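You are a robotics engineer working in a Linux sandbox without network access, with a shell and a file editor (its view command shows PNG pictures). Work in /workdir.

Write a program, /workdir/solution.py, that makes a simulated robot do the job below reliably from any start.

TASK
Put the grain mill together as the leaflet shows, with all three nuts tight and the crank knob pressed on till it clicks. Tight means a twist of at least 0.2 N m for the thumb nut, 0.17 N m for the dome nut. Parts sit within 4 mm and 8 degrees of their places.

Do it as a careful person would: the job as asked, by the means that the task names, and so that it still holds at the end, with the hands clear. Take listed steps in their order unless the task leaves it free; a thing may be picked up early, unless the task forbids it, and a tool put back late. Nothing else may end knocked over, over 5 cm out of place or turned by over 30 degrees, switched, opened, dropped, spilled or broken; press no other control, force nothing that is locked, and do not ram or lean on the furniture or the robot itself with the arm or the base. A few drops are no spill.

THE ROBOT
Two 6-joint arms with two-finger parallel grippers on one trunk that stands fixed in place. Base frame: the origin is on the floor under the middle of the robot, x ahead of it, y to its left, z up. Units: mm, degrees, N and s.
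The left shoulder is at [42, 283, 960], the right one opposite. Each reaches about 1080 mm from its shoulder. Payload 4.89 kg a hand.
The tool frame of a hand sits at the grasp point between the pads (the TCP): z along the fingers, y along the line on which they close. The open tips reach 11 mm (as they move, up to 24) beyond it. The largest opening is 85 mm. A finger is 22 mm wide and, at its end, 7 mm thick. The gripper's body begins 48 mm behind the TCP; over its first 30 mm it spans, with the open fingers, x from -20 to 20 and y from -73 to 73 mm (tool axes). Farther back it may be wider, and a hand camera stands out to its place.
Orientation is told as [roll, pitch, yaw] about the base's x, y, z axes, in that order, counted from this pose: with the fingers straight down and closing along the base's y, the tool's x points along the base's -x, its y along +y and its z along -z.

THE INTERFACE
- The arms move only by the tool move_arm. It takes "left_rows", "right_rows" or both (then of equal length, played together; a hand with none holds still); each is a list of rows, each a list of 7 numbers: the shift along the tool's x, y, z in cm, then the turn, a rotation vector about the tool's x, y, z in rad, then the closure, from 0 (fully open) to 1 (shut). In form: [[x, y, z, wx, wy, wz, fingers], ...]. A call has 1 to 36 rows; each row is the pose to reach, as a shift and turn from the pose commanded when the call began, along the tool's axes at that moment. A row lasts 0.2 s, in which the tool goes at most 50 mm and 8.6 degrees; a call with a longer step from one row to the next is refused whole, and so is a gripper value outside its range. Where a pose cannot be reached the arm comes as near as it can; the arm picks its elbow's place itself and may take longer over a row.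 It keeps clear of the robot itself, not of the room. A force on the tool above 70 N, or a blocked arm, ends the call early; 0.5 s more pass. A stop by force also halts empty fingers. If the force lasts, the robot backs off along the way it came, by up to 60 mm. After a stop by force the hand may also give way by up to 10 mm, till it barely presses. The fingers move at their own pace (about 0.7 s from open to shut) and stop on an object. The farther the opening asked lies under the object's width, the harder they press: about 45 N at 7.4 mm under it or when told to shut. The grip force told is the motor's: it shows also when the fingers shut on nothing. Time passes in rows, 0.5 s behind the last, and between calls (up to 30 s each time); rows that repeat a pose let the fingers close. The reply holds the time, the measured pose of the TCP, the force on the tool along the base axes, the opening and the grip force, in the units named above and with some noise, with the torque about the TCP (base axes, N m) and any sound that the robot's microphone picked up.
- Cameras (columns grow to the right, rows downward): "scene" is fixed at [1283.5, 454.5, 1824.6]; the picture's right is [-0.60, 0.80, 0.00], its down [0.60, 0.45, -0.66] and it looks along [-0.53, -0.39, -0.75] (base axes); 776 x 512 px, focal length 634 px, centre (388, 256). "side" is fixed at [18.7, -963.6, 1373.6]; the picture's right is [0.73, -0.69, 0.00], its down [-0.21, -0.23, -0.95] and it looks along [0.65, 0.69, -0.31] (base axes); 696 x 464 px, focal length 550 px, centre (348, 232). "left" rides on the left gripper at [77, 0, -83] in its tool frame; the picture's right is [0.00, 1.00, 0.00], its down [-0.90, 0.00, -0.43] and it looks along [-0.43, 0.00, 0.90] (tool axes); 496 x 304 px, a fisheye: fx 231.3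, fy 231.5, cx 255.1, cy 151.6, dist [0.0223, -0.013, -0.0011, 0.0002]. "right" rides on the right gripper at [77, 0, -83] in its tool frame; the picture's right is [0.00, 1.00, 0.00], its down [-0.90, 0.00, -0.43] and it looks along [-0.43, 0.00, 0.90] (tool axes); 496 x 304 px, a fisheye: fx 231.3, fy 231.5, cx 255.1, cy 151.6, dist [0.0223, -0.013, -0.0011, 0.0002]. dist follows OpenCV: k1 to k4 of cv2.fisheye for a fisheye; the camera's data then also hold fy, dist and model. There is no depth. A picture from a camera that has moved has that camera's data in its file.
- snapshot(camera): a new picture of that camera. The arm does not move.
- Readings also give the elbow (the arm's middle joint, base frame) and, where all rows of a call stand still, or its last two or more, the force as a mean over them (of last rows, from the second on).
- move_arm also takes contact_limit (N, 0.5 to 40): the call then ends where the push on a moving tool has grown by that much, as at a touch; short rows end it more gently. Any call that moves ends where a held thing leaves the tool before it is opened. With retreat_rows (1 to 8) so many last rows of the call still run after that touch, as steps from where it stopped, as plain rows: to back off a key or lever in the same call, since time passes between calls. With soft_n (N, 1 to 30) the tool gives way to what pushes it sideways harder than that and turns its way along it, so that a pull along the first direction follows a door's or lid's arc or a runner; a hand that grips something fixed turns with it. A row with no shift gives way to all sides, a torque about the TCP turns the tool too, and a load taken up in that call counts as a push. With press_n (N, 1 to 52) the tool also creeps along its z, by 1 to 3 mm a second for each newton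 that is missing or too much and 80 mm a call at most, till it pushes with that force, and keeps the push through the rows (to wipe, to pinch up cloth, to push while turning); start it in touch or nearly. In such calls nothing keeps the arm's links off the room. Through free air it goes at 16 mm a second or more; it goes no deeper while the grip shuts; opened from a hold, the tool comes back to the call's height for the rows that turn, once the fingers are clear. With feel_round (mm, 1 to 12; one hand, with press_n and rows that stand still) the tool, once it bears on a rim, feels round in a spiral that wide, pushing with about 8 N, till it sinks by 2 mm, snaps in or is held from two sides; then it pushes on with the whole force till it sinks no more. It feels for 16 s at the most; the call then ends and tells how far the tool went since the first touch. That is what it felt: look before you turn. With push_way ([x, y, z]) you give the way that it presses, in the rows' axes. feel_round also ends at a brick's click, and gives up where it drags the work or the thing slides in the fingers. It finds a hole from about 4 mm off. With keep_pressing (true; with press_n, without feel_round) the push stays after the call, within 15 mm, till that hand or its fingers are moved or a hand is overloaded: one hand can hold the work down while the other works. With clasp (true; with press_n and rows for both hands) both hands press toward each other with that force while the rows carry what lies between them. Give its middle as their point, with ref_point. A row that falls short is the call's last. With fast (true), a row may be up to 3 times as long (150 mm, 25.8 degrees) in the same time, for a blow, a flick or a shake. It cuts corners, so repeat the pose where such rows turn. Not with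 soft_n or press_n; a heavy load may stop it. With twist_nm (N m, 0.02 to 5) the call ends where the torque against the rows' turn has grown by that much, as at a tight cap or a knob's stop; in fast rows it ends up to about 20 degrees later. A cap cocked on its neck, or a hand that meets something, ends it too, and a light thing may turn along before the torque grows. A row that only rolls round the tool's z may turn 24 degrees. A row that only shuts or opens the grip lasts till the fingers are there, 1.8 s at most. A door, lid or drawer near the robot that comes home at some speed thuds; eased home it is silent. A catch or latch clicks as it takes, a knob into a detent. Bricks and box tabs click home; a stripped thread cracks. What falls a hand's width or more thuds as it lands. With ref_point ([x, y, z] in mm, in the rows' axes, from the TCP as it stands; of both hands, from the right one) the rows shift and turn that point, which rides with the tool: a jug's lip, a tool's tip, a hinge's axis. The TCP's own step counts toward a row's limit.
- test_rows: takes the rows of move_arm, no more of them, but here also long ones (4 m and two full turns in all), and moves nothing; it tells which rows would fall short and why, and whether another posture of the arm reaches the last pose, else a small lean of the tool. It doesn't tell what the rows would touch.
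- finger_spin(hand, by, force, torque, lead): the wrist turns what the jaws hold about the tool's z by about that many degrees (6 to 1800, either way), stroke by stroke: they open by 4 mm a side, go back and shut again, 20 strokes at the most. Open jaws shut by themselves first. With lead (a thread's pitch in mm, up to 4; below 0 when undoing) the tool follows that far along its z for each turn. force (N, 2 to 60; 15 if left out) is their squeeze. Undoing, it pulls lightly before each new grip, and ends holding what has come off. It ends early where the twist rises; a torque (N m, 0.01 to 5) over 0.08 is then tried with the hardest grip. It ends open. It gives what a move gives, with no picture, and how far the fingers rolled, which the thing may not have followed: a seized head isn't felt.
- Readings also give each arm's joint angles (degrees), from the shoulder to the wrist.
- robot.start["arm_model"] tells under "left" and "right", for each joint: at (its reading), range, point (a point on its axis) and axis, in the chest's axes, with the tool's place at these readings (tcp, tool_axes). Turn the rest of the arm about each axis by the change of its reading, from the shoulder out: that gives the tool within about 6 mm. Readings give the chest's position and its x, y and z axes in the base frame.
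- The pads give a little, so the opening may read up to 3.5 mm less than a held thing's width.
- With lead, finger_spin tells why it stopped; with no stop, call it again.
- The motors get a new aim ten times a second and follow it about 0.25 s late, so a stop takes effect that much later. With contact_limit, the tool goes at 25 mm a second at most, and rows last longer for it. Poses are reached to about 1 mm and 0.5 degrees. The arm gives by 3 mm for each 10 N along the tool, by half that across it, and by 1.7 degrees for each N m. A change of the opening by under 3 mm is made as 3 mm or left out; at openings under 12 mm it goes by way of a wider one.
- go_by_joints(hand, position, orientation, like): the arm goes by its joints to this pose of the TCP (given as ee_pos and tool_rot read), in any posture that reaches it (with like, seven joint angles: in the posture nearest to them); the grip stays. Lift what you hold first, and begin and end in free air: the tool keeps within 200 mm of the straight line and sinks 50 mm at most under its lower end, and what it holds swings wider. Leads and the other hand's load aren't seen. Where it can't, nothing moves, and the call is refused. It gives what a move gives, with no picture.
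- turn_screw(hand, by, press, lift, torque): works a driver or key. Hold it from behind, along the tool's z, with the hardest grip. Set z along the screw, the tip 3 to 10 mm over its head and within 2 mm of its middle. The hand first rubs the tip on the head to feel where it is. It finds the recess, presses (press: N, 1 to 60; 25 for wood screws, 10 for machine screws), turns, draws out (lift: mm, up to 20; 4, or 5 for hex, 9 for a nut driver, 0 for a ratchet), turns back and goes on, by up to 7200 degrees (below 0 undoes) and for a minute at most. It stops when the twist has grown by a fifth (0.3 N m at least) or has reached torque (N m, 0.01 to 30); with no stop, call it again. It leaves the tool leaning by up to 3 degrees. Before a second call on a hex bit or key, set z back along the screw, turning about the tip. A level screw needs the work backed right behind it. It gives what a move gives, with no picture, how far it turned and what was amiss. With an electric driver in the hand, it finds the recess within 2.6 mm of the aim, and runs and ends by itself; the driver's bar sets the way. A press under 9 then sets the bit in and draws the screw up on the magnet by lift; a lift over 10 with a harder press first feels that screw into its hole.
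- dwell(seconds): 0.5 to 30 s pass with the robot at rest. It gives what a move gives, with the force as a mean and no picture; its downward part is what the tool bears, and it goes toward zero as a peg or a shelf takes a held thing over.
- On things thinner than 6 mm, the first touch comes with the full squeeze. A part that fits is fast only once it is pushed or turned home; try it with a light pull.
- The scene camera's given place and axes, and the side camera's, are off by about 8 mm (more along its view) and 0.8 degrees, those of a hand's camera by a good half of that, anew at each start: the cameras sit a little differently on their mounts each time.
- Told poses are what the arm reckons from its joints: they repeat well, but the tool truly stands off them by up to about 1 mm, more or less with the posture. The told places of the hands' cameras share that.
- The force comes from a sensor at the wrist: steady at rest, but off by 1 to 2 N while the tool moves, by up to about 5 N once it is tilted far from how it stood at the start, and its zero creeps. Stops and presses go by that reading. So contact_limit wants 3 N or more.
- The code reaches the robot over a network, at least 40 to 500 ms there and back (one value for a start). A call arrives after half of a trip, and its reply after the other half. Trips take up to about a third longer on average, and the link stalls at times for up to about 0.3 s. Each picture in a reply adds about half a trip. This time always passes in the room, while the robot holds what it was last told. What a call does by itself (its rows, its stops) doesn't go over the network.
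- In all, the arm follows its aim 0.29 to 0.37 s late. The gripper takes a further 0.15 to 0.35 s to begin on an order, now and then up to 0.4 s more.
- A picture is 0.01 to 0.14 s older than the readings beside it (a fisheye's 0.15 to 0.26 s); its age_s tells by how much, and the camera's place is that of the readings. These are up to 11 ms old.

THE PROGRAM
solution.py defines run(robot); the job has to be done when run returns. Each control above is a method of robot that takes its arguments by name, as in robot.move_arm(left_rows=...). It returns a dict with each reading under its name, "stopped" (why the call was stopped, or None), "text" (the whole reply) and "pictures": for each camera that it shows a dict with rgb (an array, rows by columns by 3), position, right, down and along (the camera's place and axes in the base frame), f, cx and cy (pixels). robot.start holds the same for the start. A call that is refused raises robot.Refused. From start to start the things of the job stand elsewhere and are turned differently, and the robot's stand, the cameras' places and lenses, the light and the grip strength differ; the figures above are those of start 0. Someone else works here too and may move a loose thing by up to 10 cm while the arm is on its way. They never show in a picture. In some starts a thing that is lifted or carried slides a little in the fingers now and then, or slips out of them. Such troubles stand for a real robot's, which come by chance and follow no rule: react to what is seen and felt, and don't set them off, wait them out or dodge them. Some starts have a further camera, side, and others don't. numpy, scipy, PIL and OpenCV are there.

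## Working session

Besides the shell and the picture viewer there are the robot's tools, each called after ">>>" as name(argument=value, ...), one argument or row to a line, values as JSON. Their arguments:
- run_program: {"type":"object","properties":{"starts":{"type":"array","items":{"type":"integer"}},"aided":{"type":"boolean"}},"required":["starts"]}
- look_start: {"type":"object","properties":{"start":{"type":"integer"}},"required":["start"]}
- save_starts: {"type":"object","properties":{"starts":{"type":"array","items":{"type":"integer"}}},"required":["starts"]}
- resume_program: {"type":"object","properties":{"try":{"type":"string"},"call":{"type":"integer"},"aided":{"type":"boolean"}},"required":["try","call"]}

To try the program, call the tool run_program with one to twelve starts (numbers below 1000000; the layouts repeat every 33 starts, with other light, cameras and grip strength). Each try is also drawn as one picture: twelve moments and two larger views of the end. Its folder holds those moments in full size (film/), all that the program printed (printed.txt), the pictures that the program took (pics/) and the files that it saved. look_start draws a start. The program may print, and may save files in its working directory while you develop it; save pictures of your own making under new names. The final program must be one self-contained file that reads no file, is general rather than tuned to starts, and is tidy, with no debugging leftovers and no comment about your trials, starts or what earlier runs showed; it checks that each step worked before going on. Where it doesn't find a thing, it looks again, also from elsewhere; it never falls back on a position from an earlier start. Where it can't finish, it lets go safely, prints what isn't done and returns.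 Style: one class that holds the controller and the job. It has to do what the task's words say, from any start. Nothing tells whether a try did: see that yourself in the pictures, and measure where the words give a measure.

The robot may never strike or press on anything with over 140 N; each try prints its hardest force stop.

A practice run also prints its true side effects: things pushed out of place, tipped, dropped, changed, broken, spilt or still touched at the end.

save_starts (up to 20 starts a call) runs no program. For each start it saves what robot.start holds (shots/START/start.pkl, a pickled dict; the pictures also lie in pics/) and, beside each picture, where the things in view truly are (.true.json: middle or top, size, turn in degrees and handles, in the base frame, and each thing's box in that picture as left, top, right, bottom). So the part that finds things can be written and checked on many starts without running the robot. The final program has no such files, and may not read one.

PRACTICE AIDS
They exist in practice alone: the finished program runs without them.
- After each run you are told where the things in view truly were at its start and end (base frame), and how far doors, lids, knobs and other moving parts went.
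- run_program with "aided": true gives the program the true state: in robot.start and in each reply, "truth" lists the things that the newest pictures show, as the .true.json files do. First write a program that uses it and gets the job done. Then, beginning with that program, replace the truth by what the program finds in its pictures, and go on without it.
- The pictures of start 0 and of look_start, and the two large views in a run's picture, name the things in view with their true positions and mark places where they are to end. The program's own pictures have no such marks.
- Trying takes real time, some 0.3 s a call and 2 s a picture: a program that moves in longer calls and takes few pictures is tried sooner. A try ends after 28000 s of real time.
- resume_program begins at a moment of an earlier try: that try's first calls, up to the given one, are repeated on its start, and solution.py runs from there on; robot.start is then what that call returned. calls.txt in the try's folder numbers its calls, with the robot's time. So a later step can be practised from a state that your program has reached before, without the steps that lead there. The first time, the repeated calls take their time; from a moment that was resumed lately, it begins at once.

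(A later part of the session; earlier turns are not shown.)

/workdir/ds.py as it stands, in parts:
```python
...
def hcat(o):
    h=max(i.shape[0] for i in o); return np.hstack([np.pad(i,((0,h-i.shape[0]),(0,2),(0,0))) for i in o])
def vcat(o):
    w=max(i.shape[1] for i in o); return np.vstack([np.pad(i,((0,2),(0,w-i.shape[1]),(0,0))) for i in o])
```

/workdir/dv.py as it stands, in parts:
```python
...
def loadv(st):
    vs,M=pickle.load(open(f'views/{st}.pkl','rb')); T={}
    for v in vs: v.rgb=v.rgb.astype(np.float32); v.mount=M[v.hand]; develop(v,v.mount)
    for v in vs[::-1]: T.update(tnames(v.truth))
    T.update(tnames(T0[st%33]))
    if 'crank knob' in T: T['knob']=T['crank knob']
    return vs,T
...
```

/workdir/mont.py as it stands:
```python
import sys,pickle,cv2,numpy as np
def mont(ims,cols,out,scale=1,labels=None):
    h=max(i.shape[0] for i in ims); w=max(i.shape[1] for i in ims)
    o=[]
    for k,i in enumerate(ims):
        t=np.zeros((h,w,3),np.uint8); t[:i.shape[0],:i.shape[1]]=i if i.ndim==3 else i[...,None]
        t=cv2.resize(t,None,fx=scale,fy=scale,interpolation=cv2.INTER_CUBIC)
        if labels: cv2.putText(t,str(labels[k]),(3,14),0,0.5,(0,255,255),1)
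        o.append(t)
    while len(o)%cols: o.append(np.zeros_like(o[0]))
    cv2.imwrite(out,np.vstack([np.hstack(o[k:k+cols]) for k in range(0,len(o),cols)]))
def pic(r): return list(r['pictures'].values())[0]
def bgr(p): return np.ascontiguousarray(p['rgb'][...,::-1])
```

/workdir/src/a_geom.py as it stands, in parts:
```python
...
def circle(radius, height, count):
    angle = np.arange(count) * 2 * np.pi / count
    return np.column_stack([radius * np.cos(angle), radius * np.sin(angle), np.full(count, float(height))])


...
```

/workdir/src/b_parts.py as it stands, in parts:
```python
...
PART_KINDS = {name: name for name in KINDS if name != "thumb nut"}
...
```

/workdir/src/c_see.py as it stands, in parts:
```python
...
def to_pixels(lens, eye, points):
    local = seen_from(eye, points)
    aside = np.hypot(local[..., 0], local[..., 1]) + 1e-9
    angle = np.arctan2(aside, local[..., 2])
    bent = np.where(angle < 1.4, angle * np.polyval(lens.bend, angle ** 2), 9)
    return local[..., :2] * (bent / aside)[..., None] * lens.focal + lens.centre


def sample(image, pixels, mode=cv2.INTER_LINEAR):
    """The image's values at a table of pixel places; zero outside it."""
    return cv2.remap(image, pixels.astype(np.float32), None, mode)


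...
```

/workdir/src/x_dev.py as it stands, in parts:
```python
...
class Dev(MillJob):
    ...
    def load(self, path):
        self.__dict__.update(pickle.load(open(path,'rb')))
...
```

```bash
cd /workdir; cat >> dv.py <<'E'
def ortho(vs,xr,yr,z,s=.5,st=20,gain=1.3):
    y,x=np.meshgrid(np.arange(yr[1],yr[0],-s),np.arange(xr[1],xr[0],-s)); G=np.stack([x,y,0*x+z],-1); I=[];W=[]
    for v in vs:
        u=to_pixels(v.lens,v.eye,G); I.append(sample(v.rgb,u,cv2.INTER_CUBIC)); W.append(sample(v.clear,u,0)*(300/np.linalg.norm(G-v.eye[0],axis=-1))**6)
    I=np.array(I);W=np.array(W)[...,None]; im=(I*W).sum(0)/(W.sum(0)+1e-9)
    im=np.ascontiguousarray((255*(np.clip(im,0,255)/255)**(1/gain)).astype(np.uint8)[...,::-1])
    for a in range(int(np.ceil(xr[0]/st))*st,xr[1],st):
        for b in range(int(np.ceil(yr[0]/st))*st,yr[1],st):
            q=(int((yr[1]-b)/s),int((xr[1]-a)/s)); cv2.circle(im,q,1,(0,255,0) if a%100 or b%100 else (0,0,255),-1)
            if a%100==0 and b%100==0: cv2.putText(im,f'{a},{b}',q,0,.35,(0,255,255))
    return im
E
cat > t.py <<'E'
from dv import *
vs,T=loadv(47); V=[v for v in vs if v.name=='survey']; print(T['bridge']['centre'],T['spindle']['centre'])
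R=[v for v in V if v.hand=='right']; L=[v for v in V if v.hand=='left']
a=ortho(R,(510,1010),(-460,-60),923,.7); b=ortho(R,(740,1010),(-320,100),935,.7); c=ortho(L,(510,830),(170,680),923,.7)
cv2.imwrite('v.png',hcat([a,vcat([b,c])]))
import glob,pickle
for f in sorted(glob.glob('runs/02[0-2]*/log.pkl')):
    for n,r in pickle.load(open(f,'rb')):
        for t in r.get('truth',[]):
            if t['name'] in('leaflet','sponge','crank board','stone board','kitchen scale','crank knob'): T[t['name']]=t
for k in T:
    if k not in PART_KINDS: print(k,T[k]['centre'],T[k]['size'],T[k]['yaw'])
E
python3 t.py
```

```text
[650.0, -113.0, 938.0] [710.0, 305.0, 1011.0]
crank knob [665.0, -176.0, 1161.0] [30.0, 30.0, 47.0] -80.0Traceback (most recent call last):
  File "/workdir/t.py", line 12, in <module>
    if k not in PART_KINDS: print(k,T[k]['centre'],T[k]['size'],T[k]['yaw'])
                                                   ~~~~^^^^^^^^
KeyError: 'size'
```

View /workdir/v.png

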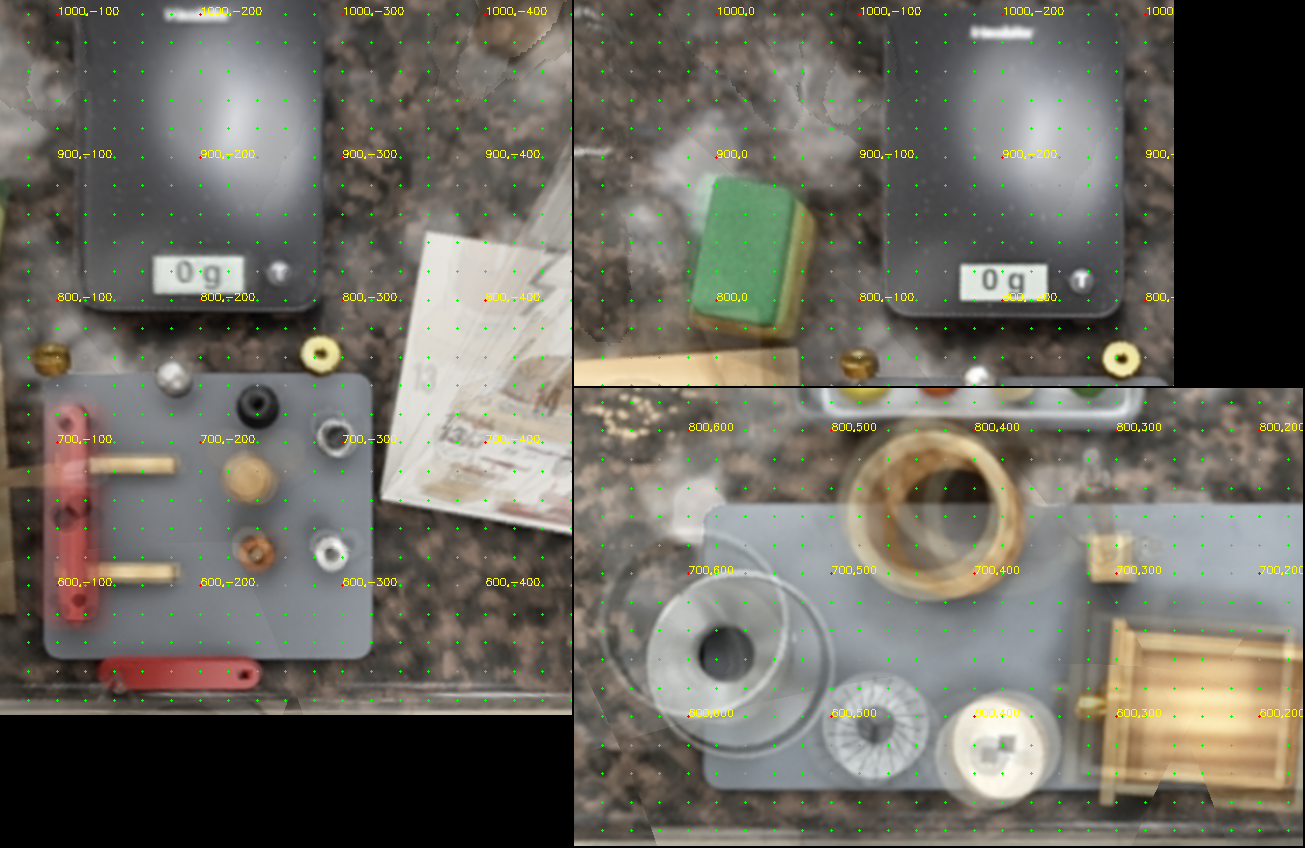

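```bash
cd /workdir; ls; wc -l src/*; cat mk.sh
```

```text
base.py
cal006.pkl
cal007.pkl
calib.py
cam.py
cams0.pkl
cols.pkl
cols.py
ds.py
dv.py
exp1.py
exp2.py
exp3.py
exp4.py
mk.sh
mkviews.py
mont.py
pics
runs
shots
solution.py
src
start0
t.py
tab.py
tr.py
truth0.pkl
ts.py
tune.py
v.png
views
vw.py
  185 src/a_geom.py
   91 src/b_parts.py
  143 src/c_see.py
  189 src/c_shape.py
   69 src/d_fit.py
  187 src/d_search.py
  236 src/e_motion.py
   23 src/f_look.py
  124 src/x_dev.py
   24 src/y_data.py
   33 src/y_exp.py
   20 src/y_servo.py
 1324 total
#!/bin/bash
cd /workdir/src && cat a_geom.py b_parts.py $(ls c_*.py d_*.py 2>/dev/null) e_motion.py $(ls f_*.py g_*.py h_*.py 2>/dev/null) x_dev.py ${1:-y_exp.py} > ../solution.py && cd .. && python3 -c "import solution"
```

```bash
cd /workdir; cat src/a_geom.py src/b_parts.py
```

```text
"""Assembles the hand grain mill with two arms, seeing through the hand cameras."""
from collections import Counter
from types import SimpleNamespace as Record

import cv2
import numpy as np
from scipy.optimize import least_squares
from scipy.spatial.transform import Rotation

# Units: mm, N, degrees. A pose is a pair (position, rotation matrix).
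COUNTER = 915.0
MAT = COUNTER + 8
SIDE = {"left": 1, "right": -1}
OTHER = {"left": "right", "right": "left"}
UP = np.array([0.0, 0.0, 1.0])
DOWN = np.diag([-1.0, 1.0, -1.0])
FULL_OPENING = 85.3
ARM_SPAN = 812.0


# ---------------------------------------------------------------- geometry

def vec(*values):
    return np.array(values, float)


def unit(v):
    return v / np.maximum(np.linalg.norm(v, axis=-1, keepdims=True), 1e-9)


def turn(vector):
    """Rotation matrices of rotation vectors given in degrees."""
    vector = np.asarray(vector, float)
    flat = Rotation.from_rotvec(vector.reshape(-1, 3), degrees=True).as_matrix()
    return flat.reshape(vector.shape + (3,))


def turn_of(matrix):
    return Rotation.from_matrix(matrix).as_rotvec(degrees=True)


def rot_y(angle):
    return turn(np.multiply.outer(angle, [0, 1, 0]))


def rot_z(angle):
    return turn(np.multiply.outer(angle, UP))


def wrap(angle, period=360):
    return (angle + period / 2) % period - period / 2


def apply(matrix, v):
    return np.einsum("...ij,...j->...i", matrix, v)


def compose(a, b):
    return a[0] + apply(a[1], b[0]), a[1] @ b[1]


def inverse(pose):
    back = np.swapaxes(pose[1], -1, -2)
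    return -apply(back, pose[0]), back


def raised(pose, height):
    return pose[0] + np.multiply.outer(height, UP), pose[1]


def carried(pose, points):
    """Points of a frame in the frame's parent; both may be stacks."""
    return pose[0][..., None, :] + points @ np.swapaxes(pose[1], -1, -2)


def slant(matrix):
    """Angle between a frame's z and the vertical, upward."""
    return np.degrees(np.arccos(np.clip(matrix[..., 2, 2], -1, 1)))


def split_turn(matrix):
    """Splits a rotation into a yaw, followed by a tilt (a level rotation vector)."""
    tilt = unit(np.cross(UP, matrix[:, 2])) * slant(matrix)
    rest = turn(-tilt) @ matrix
    return np.degrees(np.arctan2(rest[1, 0], rest[0, 0])), tilt


def yaw_of(matrix):
    return split_turn(matrix)[0]


def circle(radius, height, count):
    angle = np.arange(count) * 2 * np.pi / count
    return np.column_stack([radius * np.cos(angle), radius * np.sin(angle), np.full(count, float(height))])


# ---------------------------------------------------------------- the arms

def arm_posture(hand, pose):
    """Inverse kinematics: how far the arm is stretched, its wrist's angles and joints' places."""
    side, (position, matrix) = SIDE[hand], pose
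    shoulder = vec(60, 420 * side, 960)
    along = matrix[..., 2]
    wrist = position - 242 * along
    x, y = np.moveaxis((wrist - shoulder)[..., :2], -1, 0)
    heading = np.arctan2(y, x) + side * np.arcsin(np.minimum(133.3 / np.hypot(x, y), 1))
    normal = np.stack([-np.sin(heading), np.cos(heading), 0 * heading], -1)
    link = unit(np.cross(along, normal))
    inner = wrist - 100 * link
    forearm = inner + 133.3 * side * normal
    roll = np.arctan2(-side * (link * matrix[..., 1]).sum(-1), -(link * matrix[..., 0]).sum(-1))
    return Record(span=np.linalg.norm(forearm - shoulder, axis=-1), roll=np.degrees(roll),
                  skew=np.degrees(np.arcsin(np.clip((along * normal).sum(-1), -1, 1))),
                  pitch=np.degrees(np.arcsin(link[..., 2])),
                  joints=np.stack([wrist, inner, forearm], -2))


def reach_margin(hand, pose):
    """Room, in about mm, between a tool pose and the arm's limits; below zero it is out of reach."""
    arm = arm_posture(hand, pose)
    return np.min([ARM_SPAN - arm.span, arm.span - 330, 2 * (170 - abs(arm.roll)),
                   2 * (66 - abs(arm.skew)), 2 * (arm.pitch + 55)], axis=0)


def tip_reach(opening):
    """How far the fingertips stand beyond the TCP."""
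    return np.sqrt(57.15 ** 2 - (opening / 2 - 5.6) ** 2) - 32.5


def gripper_balls(opening):
    """The gripper as balls (x, y, z, radius) in the tool frame; the first twelve are the fingertips."""
    half, tip = opening / 2, tip_reach(opening)
    swing = 0.585 - np.arcsin((half - 5.6) / 57.15)
    corner = vec(30.6 + 32 * np.cos(swing), -83.4 + 32 * np.sin(swing))
    side = [(x, half + 3.5, tip - z, 3.5) for x in (-8, 0, 8) for z in (3.2, 9)]
    tips = len(side)
    side += [(x, half + 5.3, tip - z, 5.3) for x in (-6, 6) for z in (16, 24, 32)]
    side += [(x, half + 14, tip - 42, 8) for x in (-6, 6)]
    side += [(x, y, z, 6) for x in (-13.5, 13.5) for y, z in np.linspace((12.7, -77), (half + 7, tip - 44), 6)]
    side += [(x, y, z, 9) for x in (-5, 5) for y, z in np.linspace((half + 24, tip - 52), corner, 4)]
    side += [(x, y, -54, 6) for x in (-14, 14) for y in (6, 18)]
    side += [(0, y, -z, 20) for y in (8, 22) for z in (68, 85, 100)]
    side = np.array(side, float)
    mirror = side * [1, -1, 1, 1]
    body = [(0, 0, -z, 43) for z in (128, 155, 185, 215)]
    body += [(-40, 0, -97, 21), (-40, 0, -112, 21), (83, 0, -100, 27), (55, 0, -118, 15)]
    return np.vstack([side[:tips], mirror[:tips], side[tips:], mirror[tips:], body])


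def hand_balls(hand, pose, balls):
    """Centres and radii of the tool's balls and the wrist's housings at these tool poses."""
    centres = np.concatenate([carried(pose, balls[:, :3]), arm_posture(hand, pose).joints], -2)
    return centres, np.append(balls[:, 3], [58, 58, 58])


# ---------------------------------------------------------------- obstacles

def block(centre, top, half=(0, 0), yaw=0, radius=0, hollow=0):
    """An upright prism that is solid below its top: a box, a disc or a ring."""
    ring, wall = ((radius + hollow) / 2, (radius - hollow) / 2) if hollow else (0, radius)
    return [centre[0], centre[1], np.radians(yaw), half[0], half[1], ring, wall, top]


def block_offsets(blocks, centres):
    """For each point and block, the level distance to the block and the height over its top."""
    x, y, yaw, half_x, half_y, ring, wall, top = np.asarray(blocks, np.float32).T
    centres = centres.astype(np.float32)
    dx, dy = centres[..., :1] - x, centres[..., 1:2] - y
    u = np.maximum(abs(dx * np.cos(yaw) + dy * np.sin(yaw)) - half_x, 0)
    v = np.maximum(abs(dy * np.cos(yaw) - dx * np.sin(yaw)) - half_y, 0)
    return abs(np.sqrt(u * u + v * v) - ring) - wall, centres[..., 2:] - top


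def gaps(blocks, centres, radii):
    """Each ball's distance to the nearest block."""
    aside, above = block_offsets(blocks, centres)
    outside = np.sqrt(np.maximum(aside, 0) ** 2 + np.maximum(above, 0) ** 2)
    return (outside + np.minimum(np.maximum(aside, above), 0)).min(-1) - radii


def lift_needed(blocks, centres, radii):
    """How far a set of balls must rise (or may sink) to clear all blocks."""
    aside, above = block_offsets(blocks, centres)
    room = radii[:, None] ** 2 - np.maximum(aside, 0) ** 2
    return np.where(room > 0, np.sqrt(np.maximum(room, 0)) - above, -1e4).max((-2, -1))


# ---------------------------------------------------------------- the parts
# A part's frame has its origin under its middle, z up as it sits in the mill.

def grip_at(point, width, lean=0.0, yaw=0.0, cost=0.0, depth=11.0):
    """A grip whose pads hold this point of the part, depth mm behind their tips."""
    matrix = rot_z(yaw) @ rot_y(lean) @ DOWN
    return Record(pose=(vec(*point) - matrix[:, 2] * (tip_reach(width) - depth), matrix), lean=lean, cost=cost)


def side_grips(width, floors, leans, walls=(0,), shifts=(0,), yaws=(0,)):
    """Grips across a part, or on its wall, with the pads' lowest corner at one of the floors."""
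    grips = []
    for rank, floor in enumerate(floors):
        for lean in leans:
            angle = np.radians(lean)
            height = floor + 11 * (np.cos(angle) + abs(np.sin(angle)))
            grips += [grip_at(rot_z(yaw) @ vec(shift * np.sign(lean), wall, height), width, lean, yaw,
                              abs(lean) / 15 + 2 * rank + shift / 2)
                      for wall in walls for shift in shifts for yaw in yaws if lean or not shift]
    return grips


def round_kind(radius, height, width, grips, hollow=0, play=14, spins=np.arange(0.0, 360, 15)):
    size = min(radius / 2, 6)
    rings = [circle(radius - size, z, int(radius / size * 3)) for z in (size, height - size)]
    balls = np.column_stack([np.vstack(rings), np.full(2 * len(rings[0]), size * 1.2)])
    return Record(width=width, play=play, grips=grips, spins=spins, balls=balls, height=height,
                  solids=[Record(centre=vec(0, 0, height / 2), half=vec(0, 0, height / 2), radius=radius, hollow=hollow)])


def box(low, high, radius=0):
    low, high = vec(*low), vec(*high)
    return Record(centre=(low + high) / 2, half=(high - low) / 2, radius=radius, hollow=0)


def boxy_kind(solids, width, grips, spins, play=14):
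    balls = []
    for solid in solids:
        axes = [np.linspace(-half, half, int(half / 10) + 2) if half else [0] for half in solid.half]
        points = np.stack(np.meshgrid(*axes), -1).reshape(-1, 3)
        balls += [(*(solid.centre + point), solid.radius + 1) for point in points]
    return Record(width=width, play=play, grips=grips, spins=vec(*spins), balls=np.array(balls), solids=solids,
                  height=max(solid.centre[2] + solid.half[2] for solid in solids))


def part_blocks(kind, pose):
    blocks = []
    for solid in kind.solids:
        centre, axis = carried(pose, solid.centre[None])[0], pose[1][:, 2]
        top = centre[2] + abs(pose[1][2]) @ solid.half + solid.radius * np.linalg.norm(axis[:2])
        along = pose[1][:, 0] if solid.half[0] else axis
        yaw = np.degrees(np.arctan2(along[1], along[0]))
        half = abs(rot_z(-yaw) @ pose[1])[:2] @ solid.half
        if solid.radius and abs(axis[2]) < 0.5:
            blocks.append(block(centre, top, half + vec(abs(axis[2]), 1) * solid.radius, yaw))
        else:
            blocks.append(block(centre, top, half, yaw, solid.radius, solid.hollow))
    return blocks


POST = 62.0
LEANS = (0, -15, 15, -25, 30, 45, 60)
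KINDS = {
    "body": boxy_kind([box((-75, -75, 0), (75, 75, 74))] + [box((x, 0, 74), (x, 0, 197), 4) for x in (-POST, POST)],
                      8, [], [0]),
    "bed stone": round_kind(35, 20, 70, side_grips(70, [4], LEANS), play=15),
    "spring": round_kind(12, 20, 24, side_grips(24, [11], LEANS)),
    "runner stone": round_kind(35, 22, 70, side_grips(70, [4], LEANS), play=15),
    "spindle": boxy_kind([box((0, 0, 0), (0, 0, 177), 5.5)], 10, side_grips(10, [128], (0, -30, 30, -45, 45, 60)),
                         (0, 90, 180, 270), play=24),
    "feed cone": round_kind(15, 22, 30, side_grips(30, [2], (-20, -25, -30, 30, 45, 60))),
    "casing": round_kind(50, 50, 10, side_grips(10, [41], (-45, -30, 30, 45, 60), walls=(-45, 45)), 40, play=16),
    "hopper": round_kind(54, 57, 2, side_grips(2, [48], (-45, -30, -20, 20, 30, 45), walls=(-53, 53)), 50, play=14),
    "bridge": boxy_kind([box((-75, -13, 0), (75, 13, 10))], 26,
                        [grip_at((x, 0, 12.5), 26, lean, yaw, abs(lean) / 15) for x in (-31, 31)
                         for lean in (0, -15, 15) for yaw in (0, 180)], (0, 180)),
    "thumb nut": round_kind(13, 15, 26, side_grips(26, [4], [0])),
    "bushing": round_kind(12, 19, 24, side_grips(24, [11], LEANS)),
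    "collar": round_kind(10, 20, 20, side_grips(20, [4], LEANS)),
    "crank": boxy_kind([box((-56, -11, 0), (56, 11, 10)), box((45, 0, 10), (45, 0, 30), 4)], 22,
                       [grip_at((x, 0, 11), 22, lean, yaw, abs(lean) / 15) for x in (-20,)
                        for lean in (0, -15, 15) for yaw in (0, 180)], (0,)),
    "dome nut": round_kind(12, 21, 24, side_grips(24, [3], [0])),
    "knob": round_kind(15, 47, 30, side_grips(30, [22], LEANS)),
    "tray": boxy_kind([box((-48, -46.5, 0), (48, 76.5, 42)), box((-56, -56.5, 0), (56, -46.5, 46))], 5,
                      [grip_at((x, -3, 22), 5, 0, yaw) for x in (-45.6, 45.6) for yaw in (90, -90)], (0,), play=20),
}
PART_KINDS = {name: name for name in KINDS if name != "thumb nut"}
PART_KINDS.update({"first thumb nut": "thumb nut", "second thumb nut": "thumb nut"})
```

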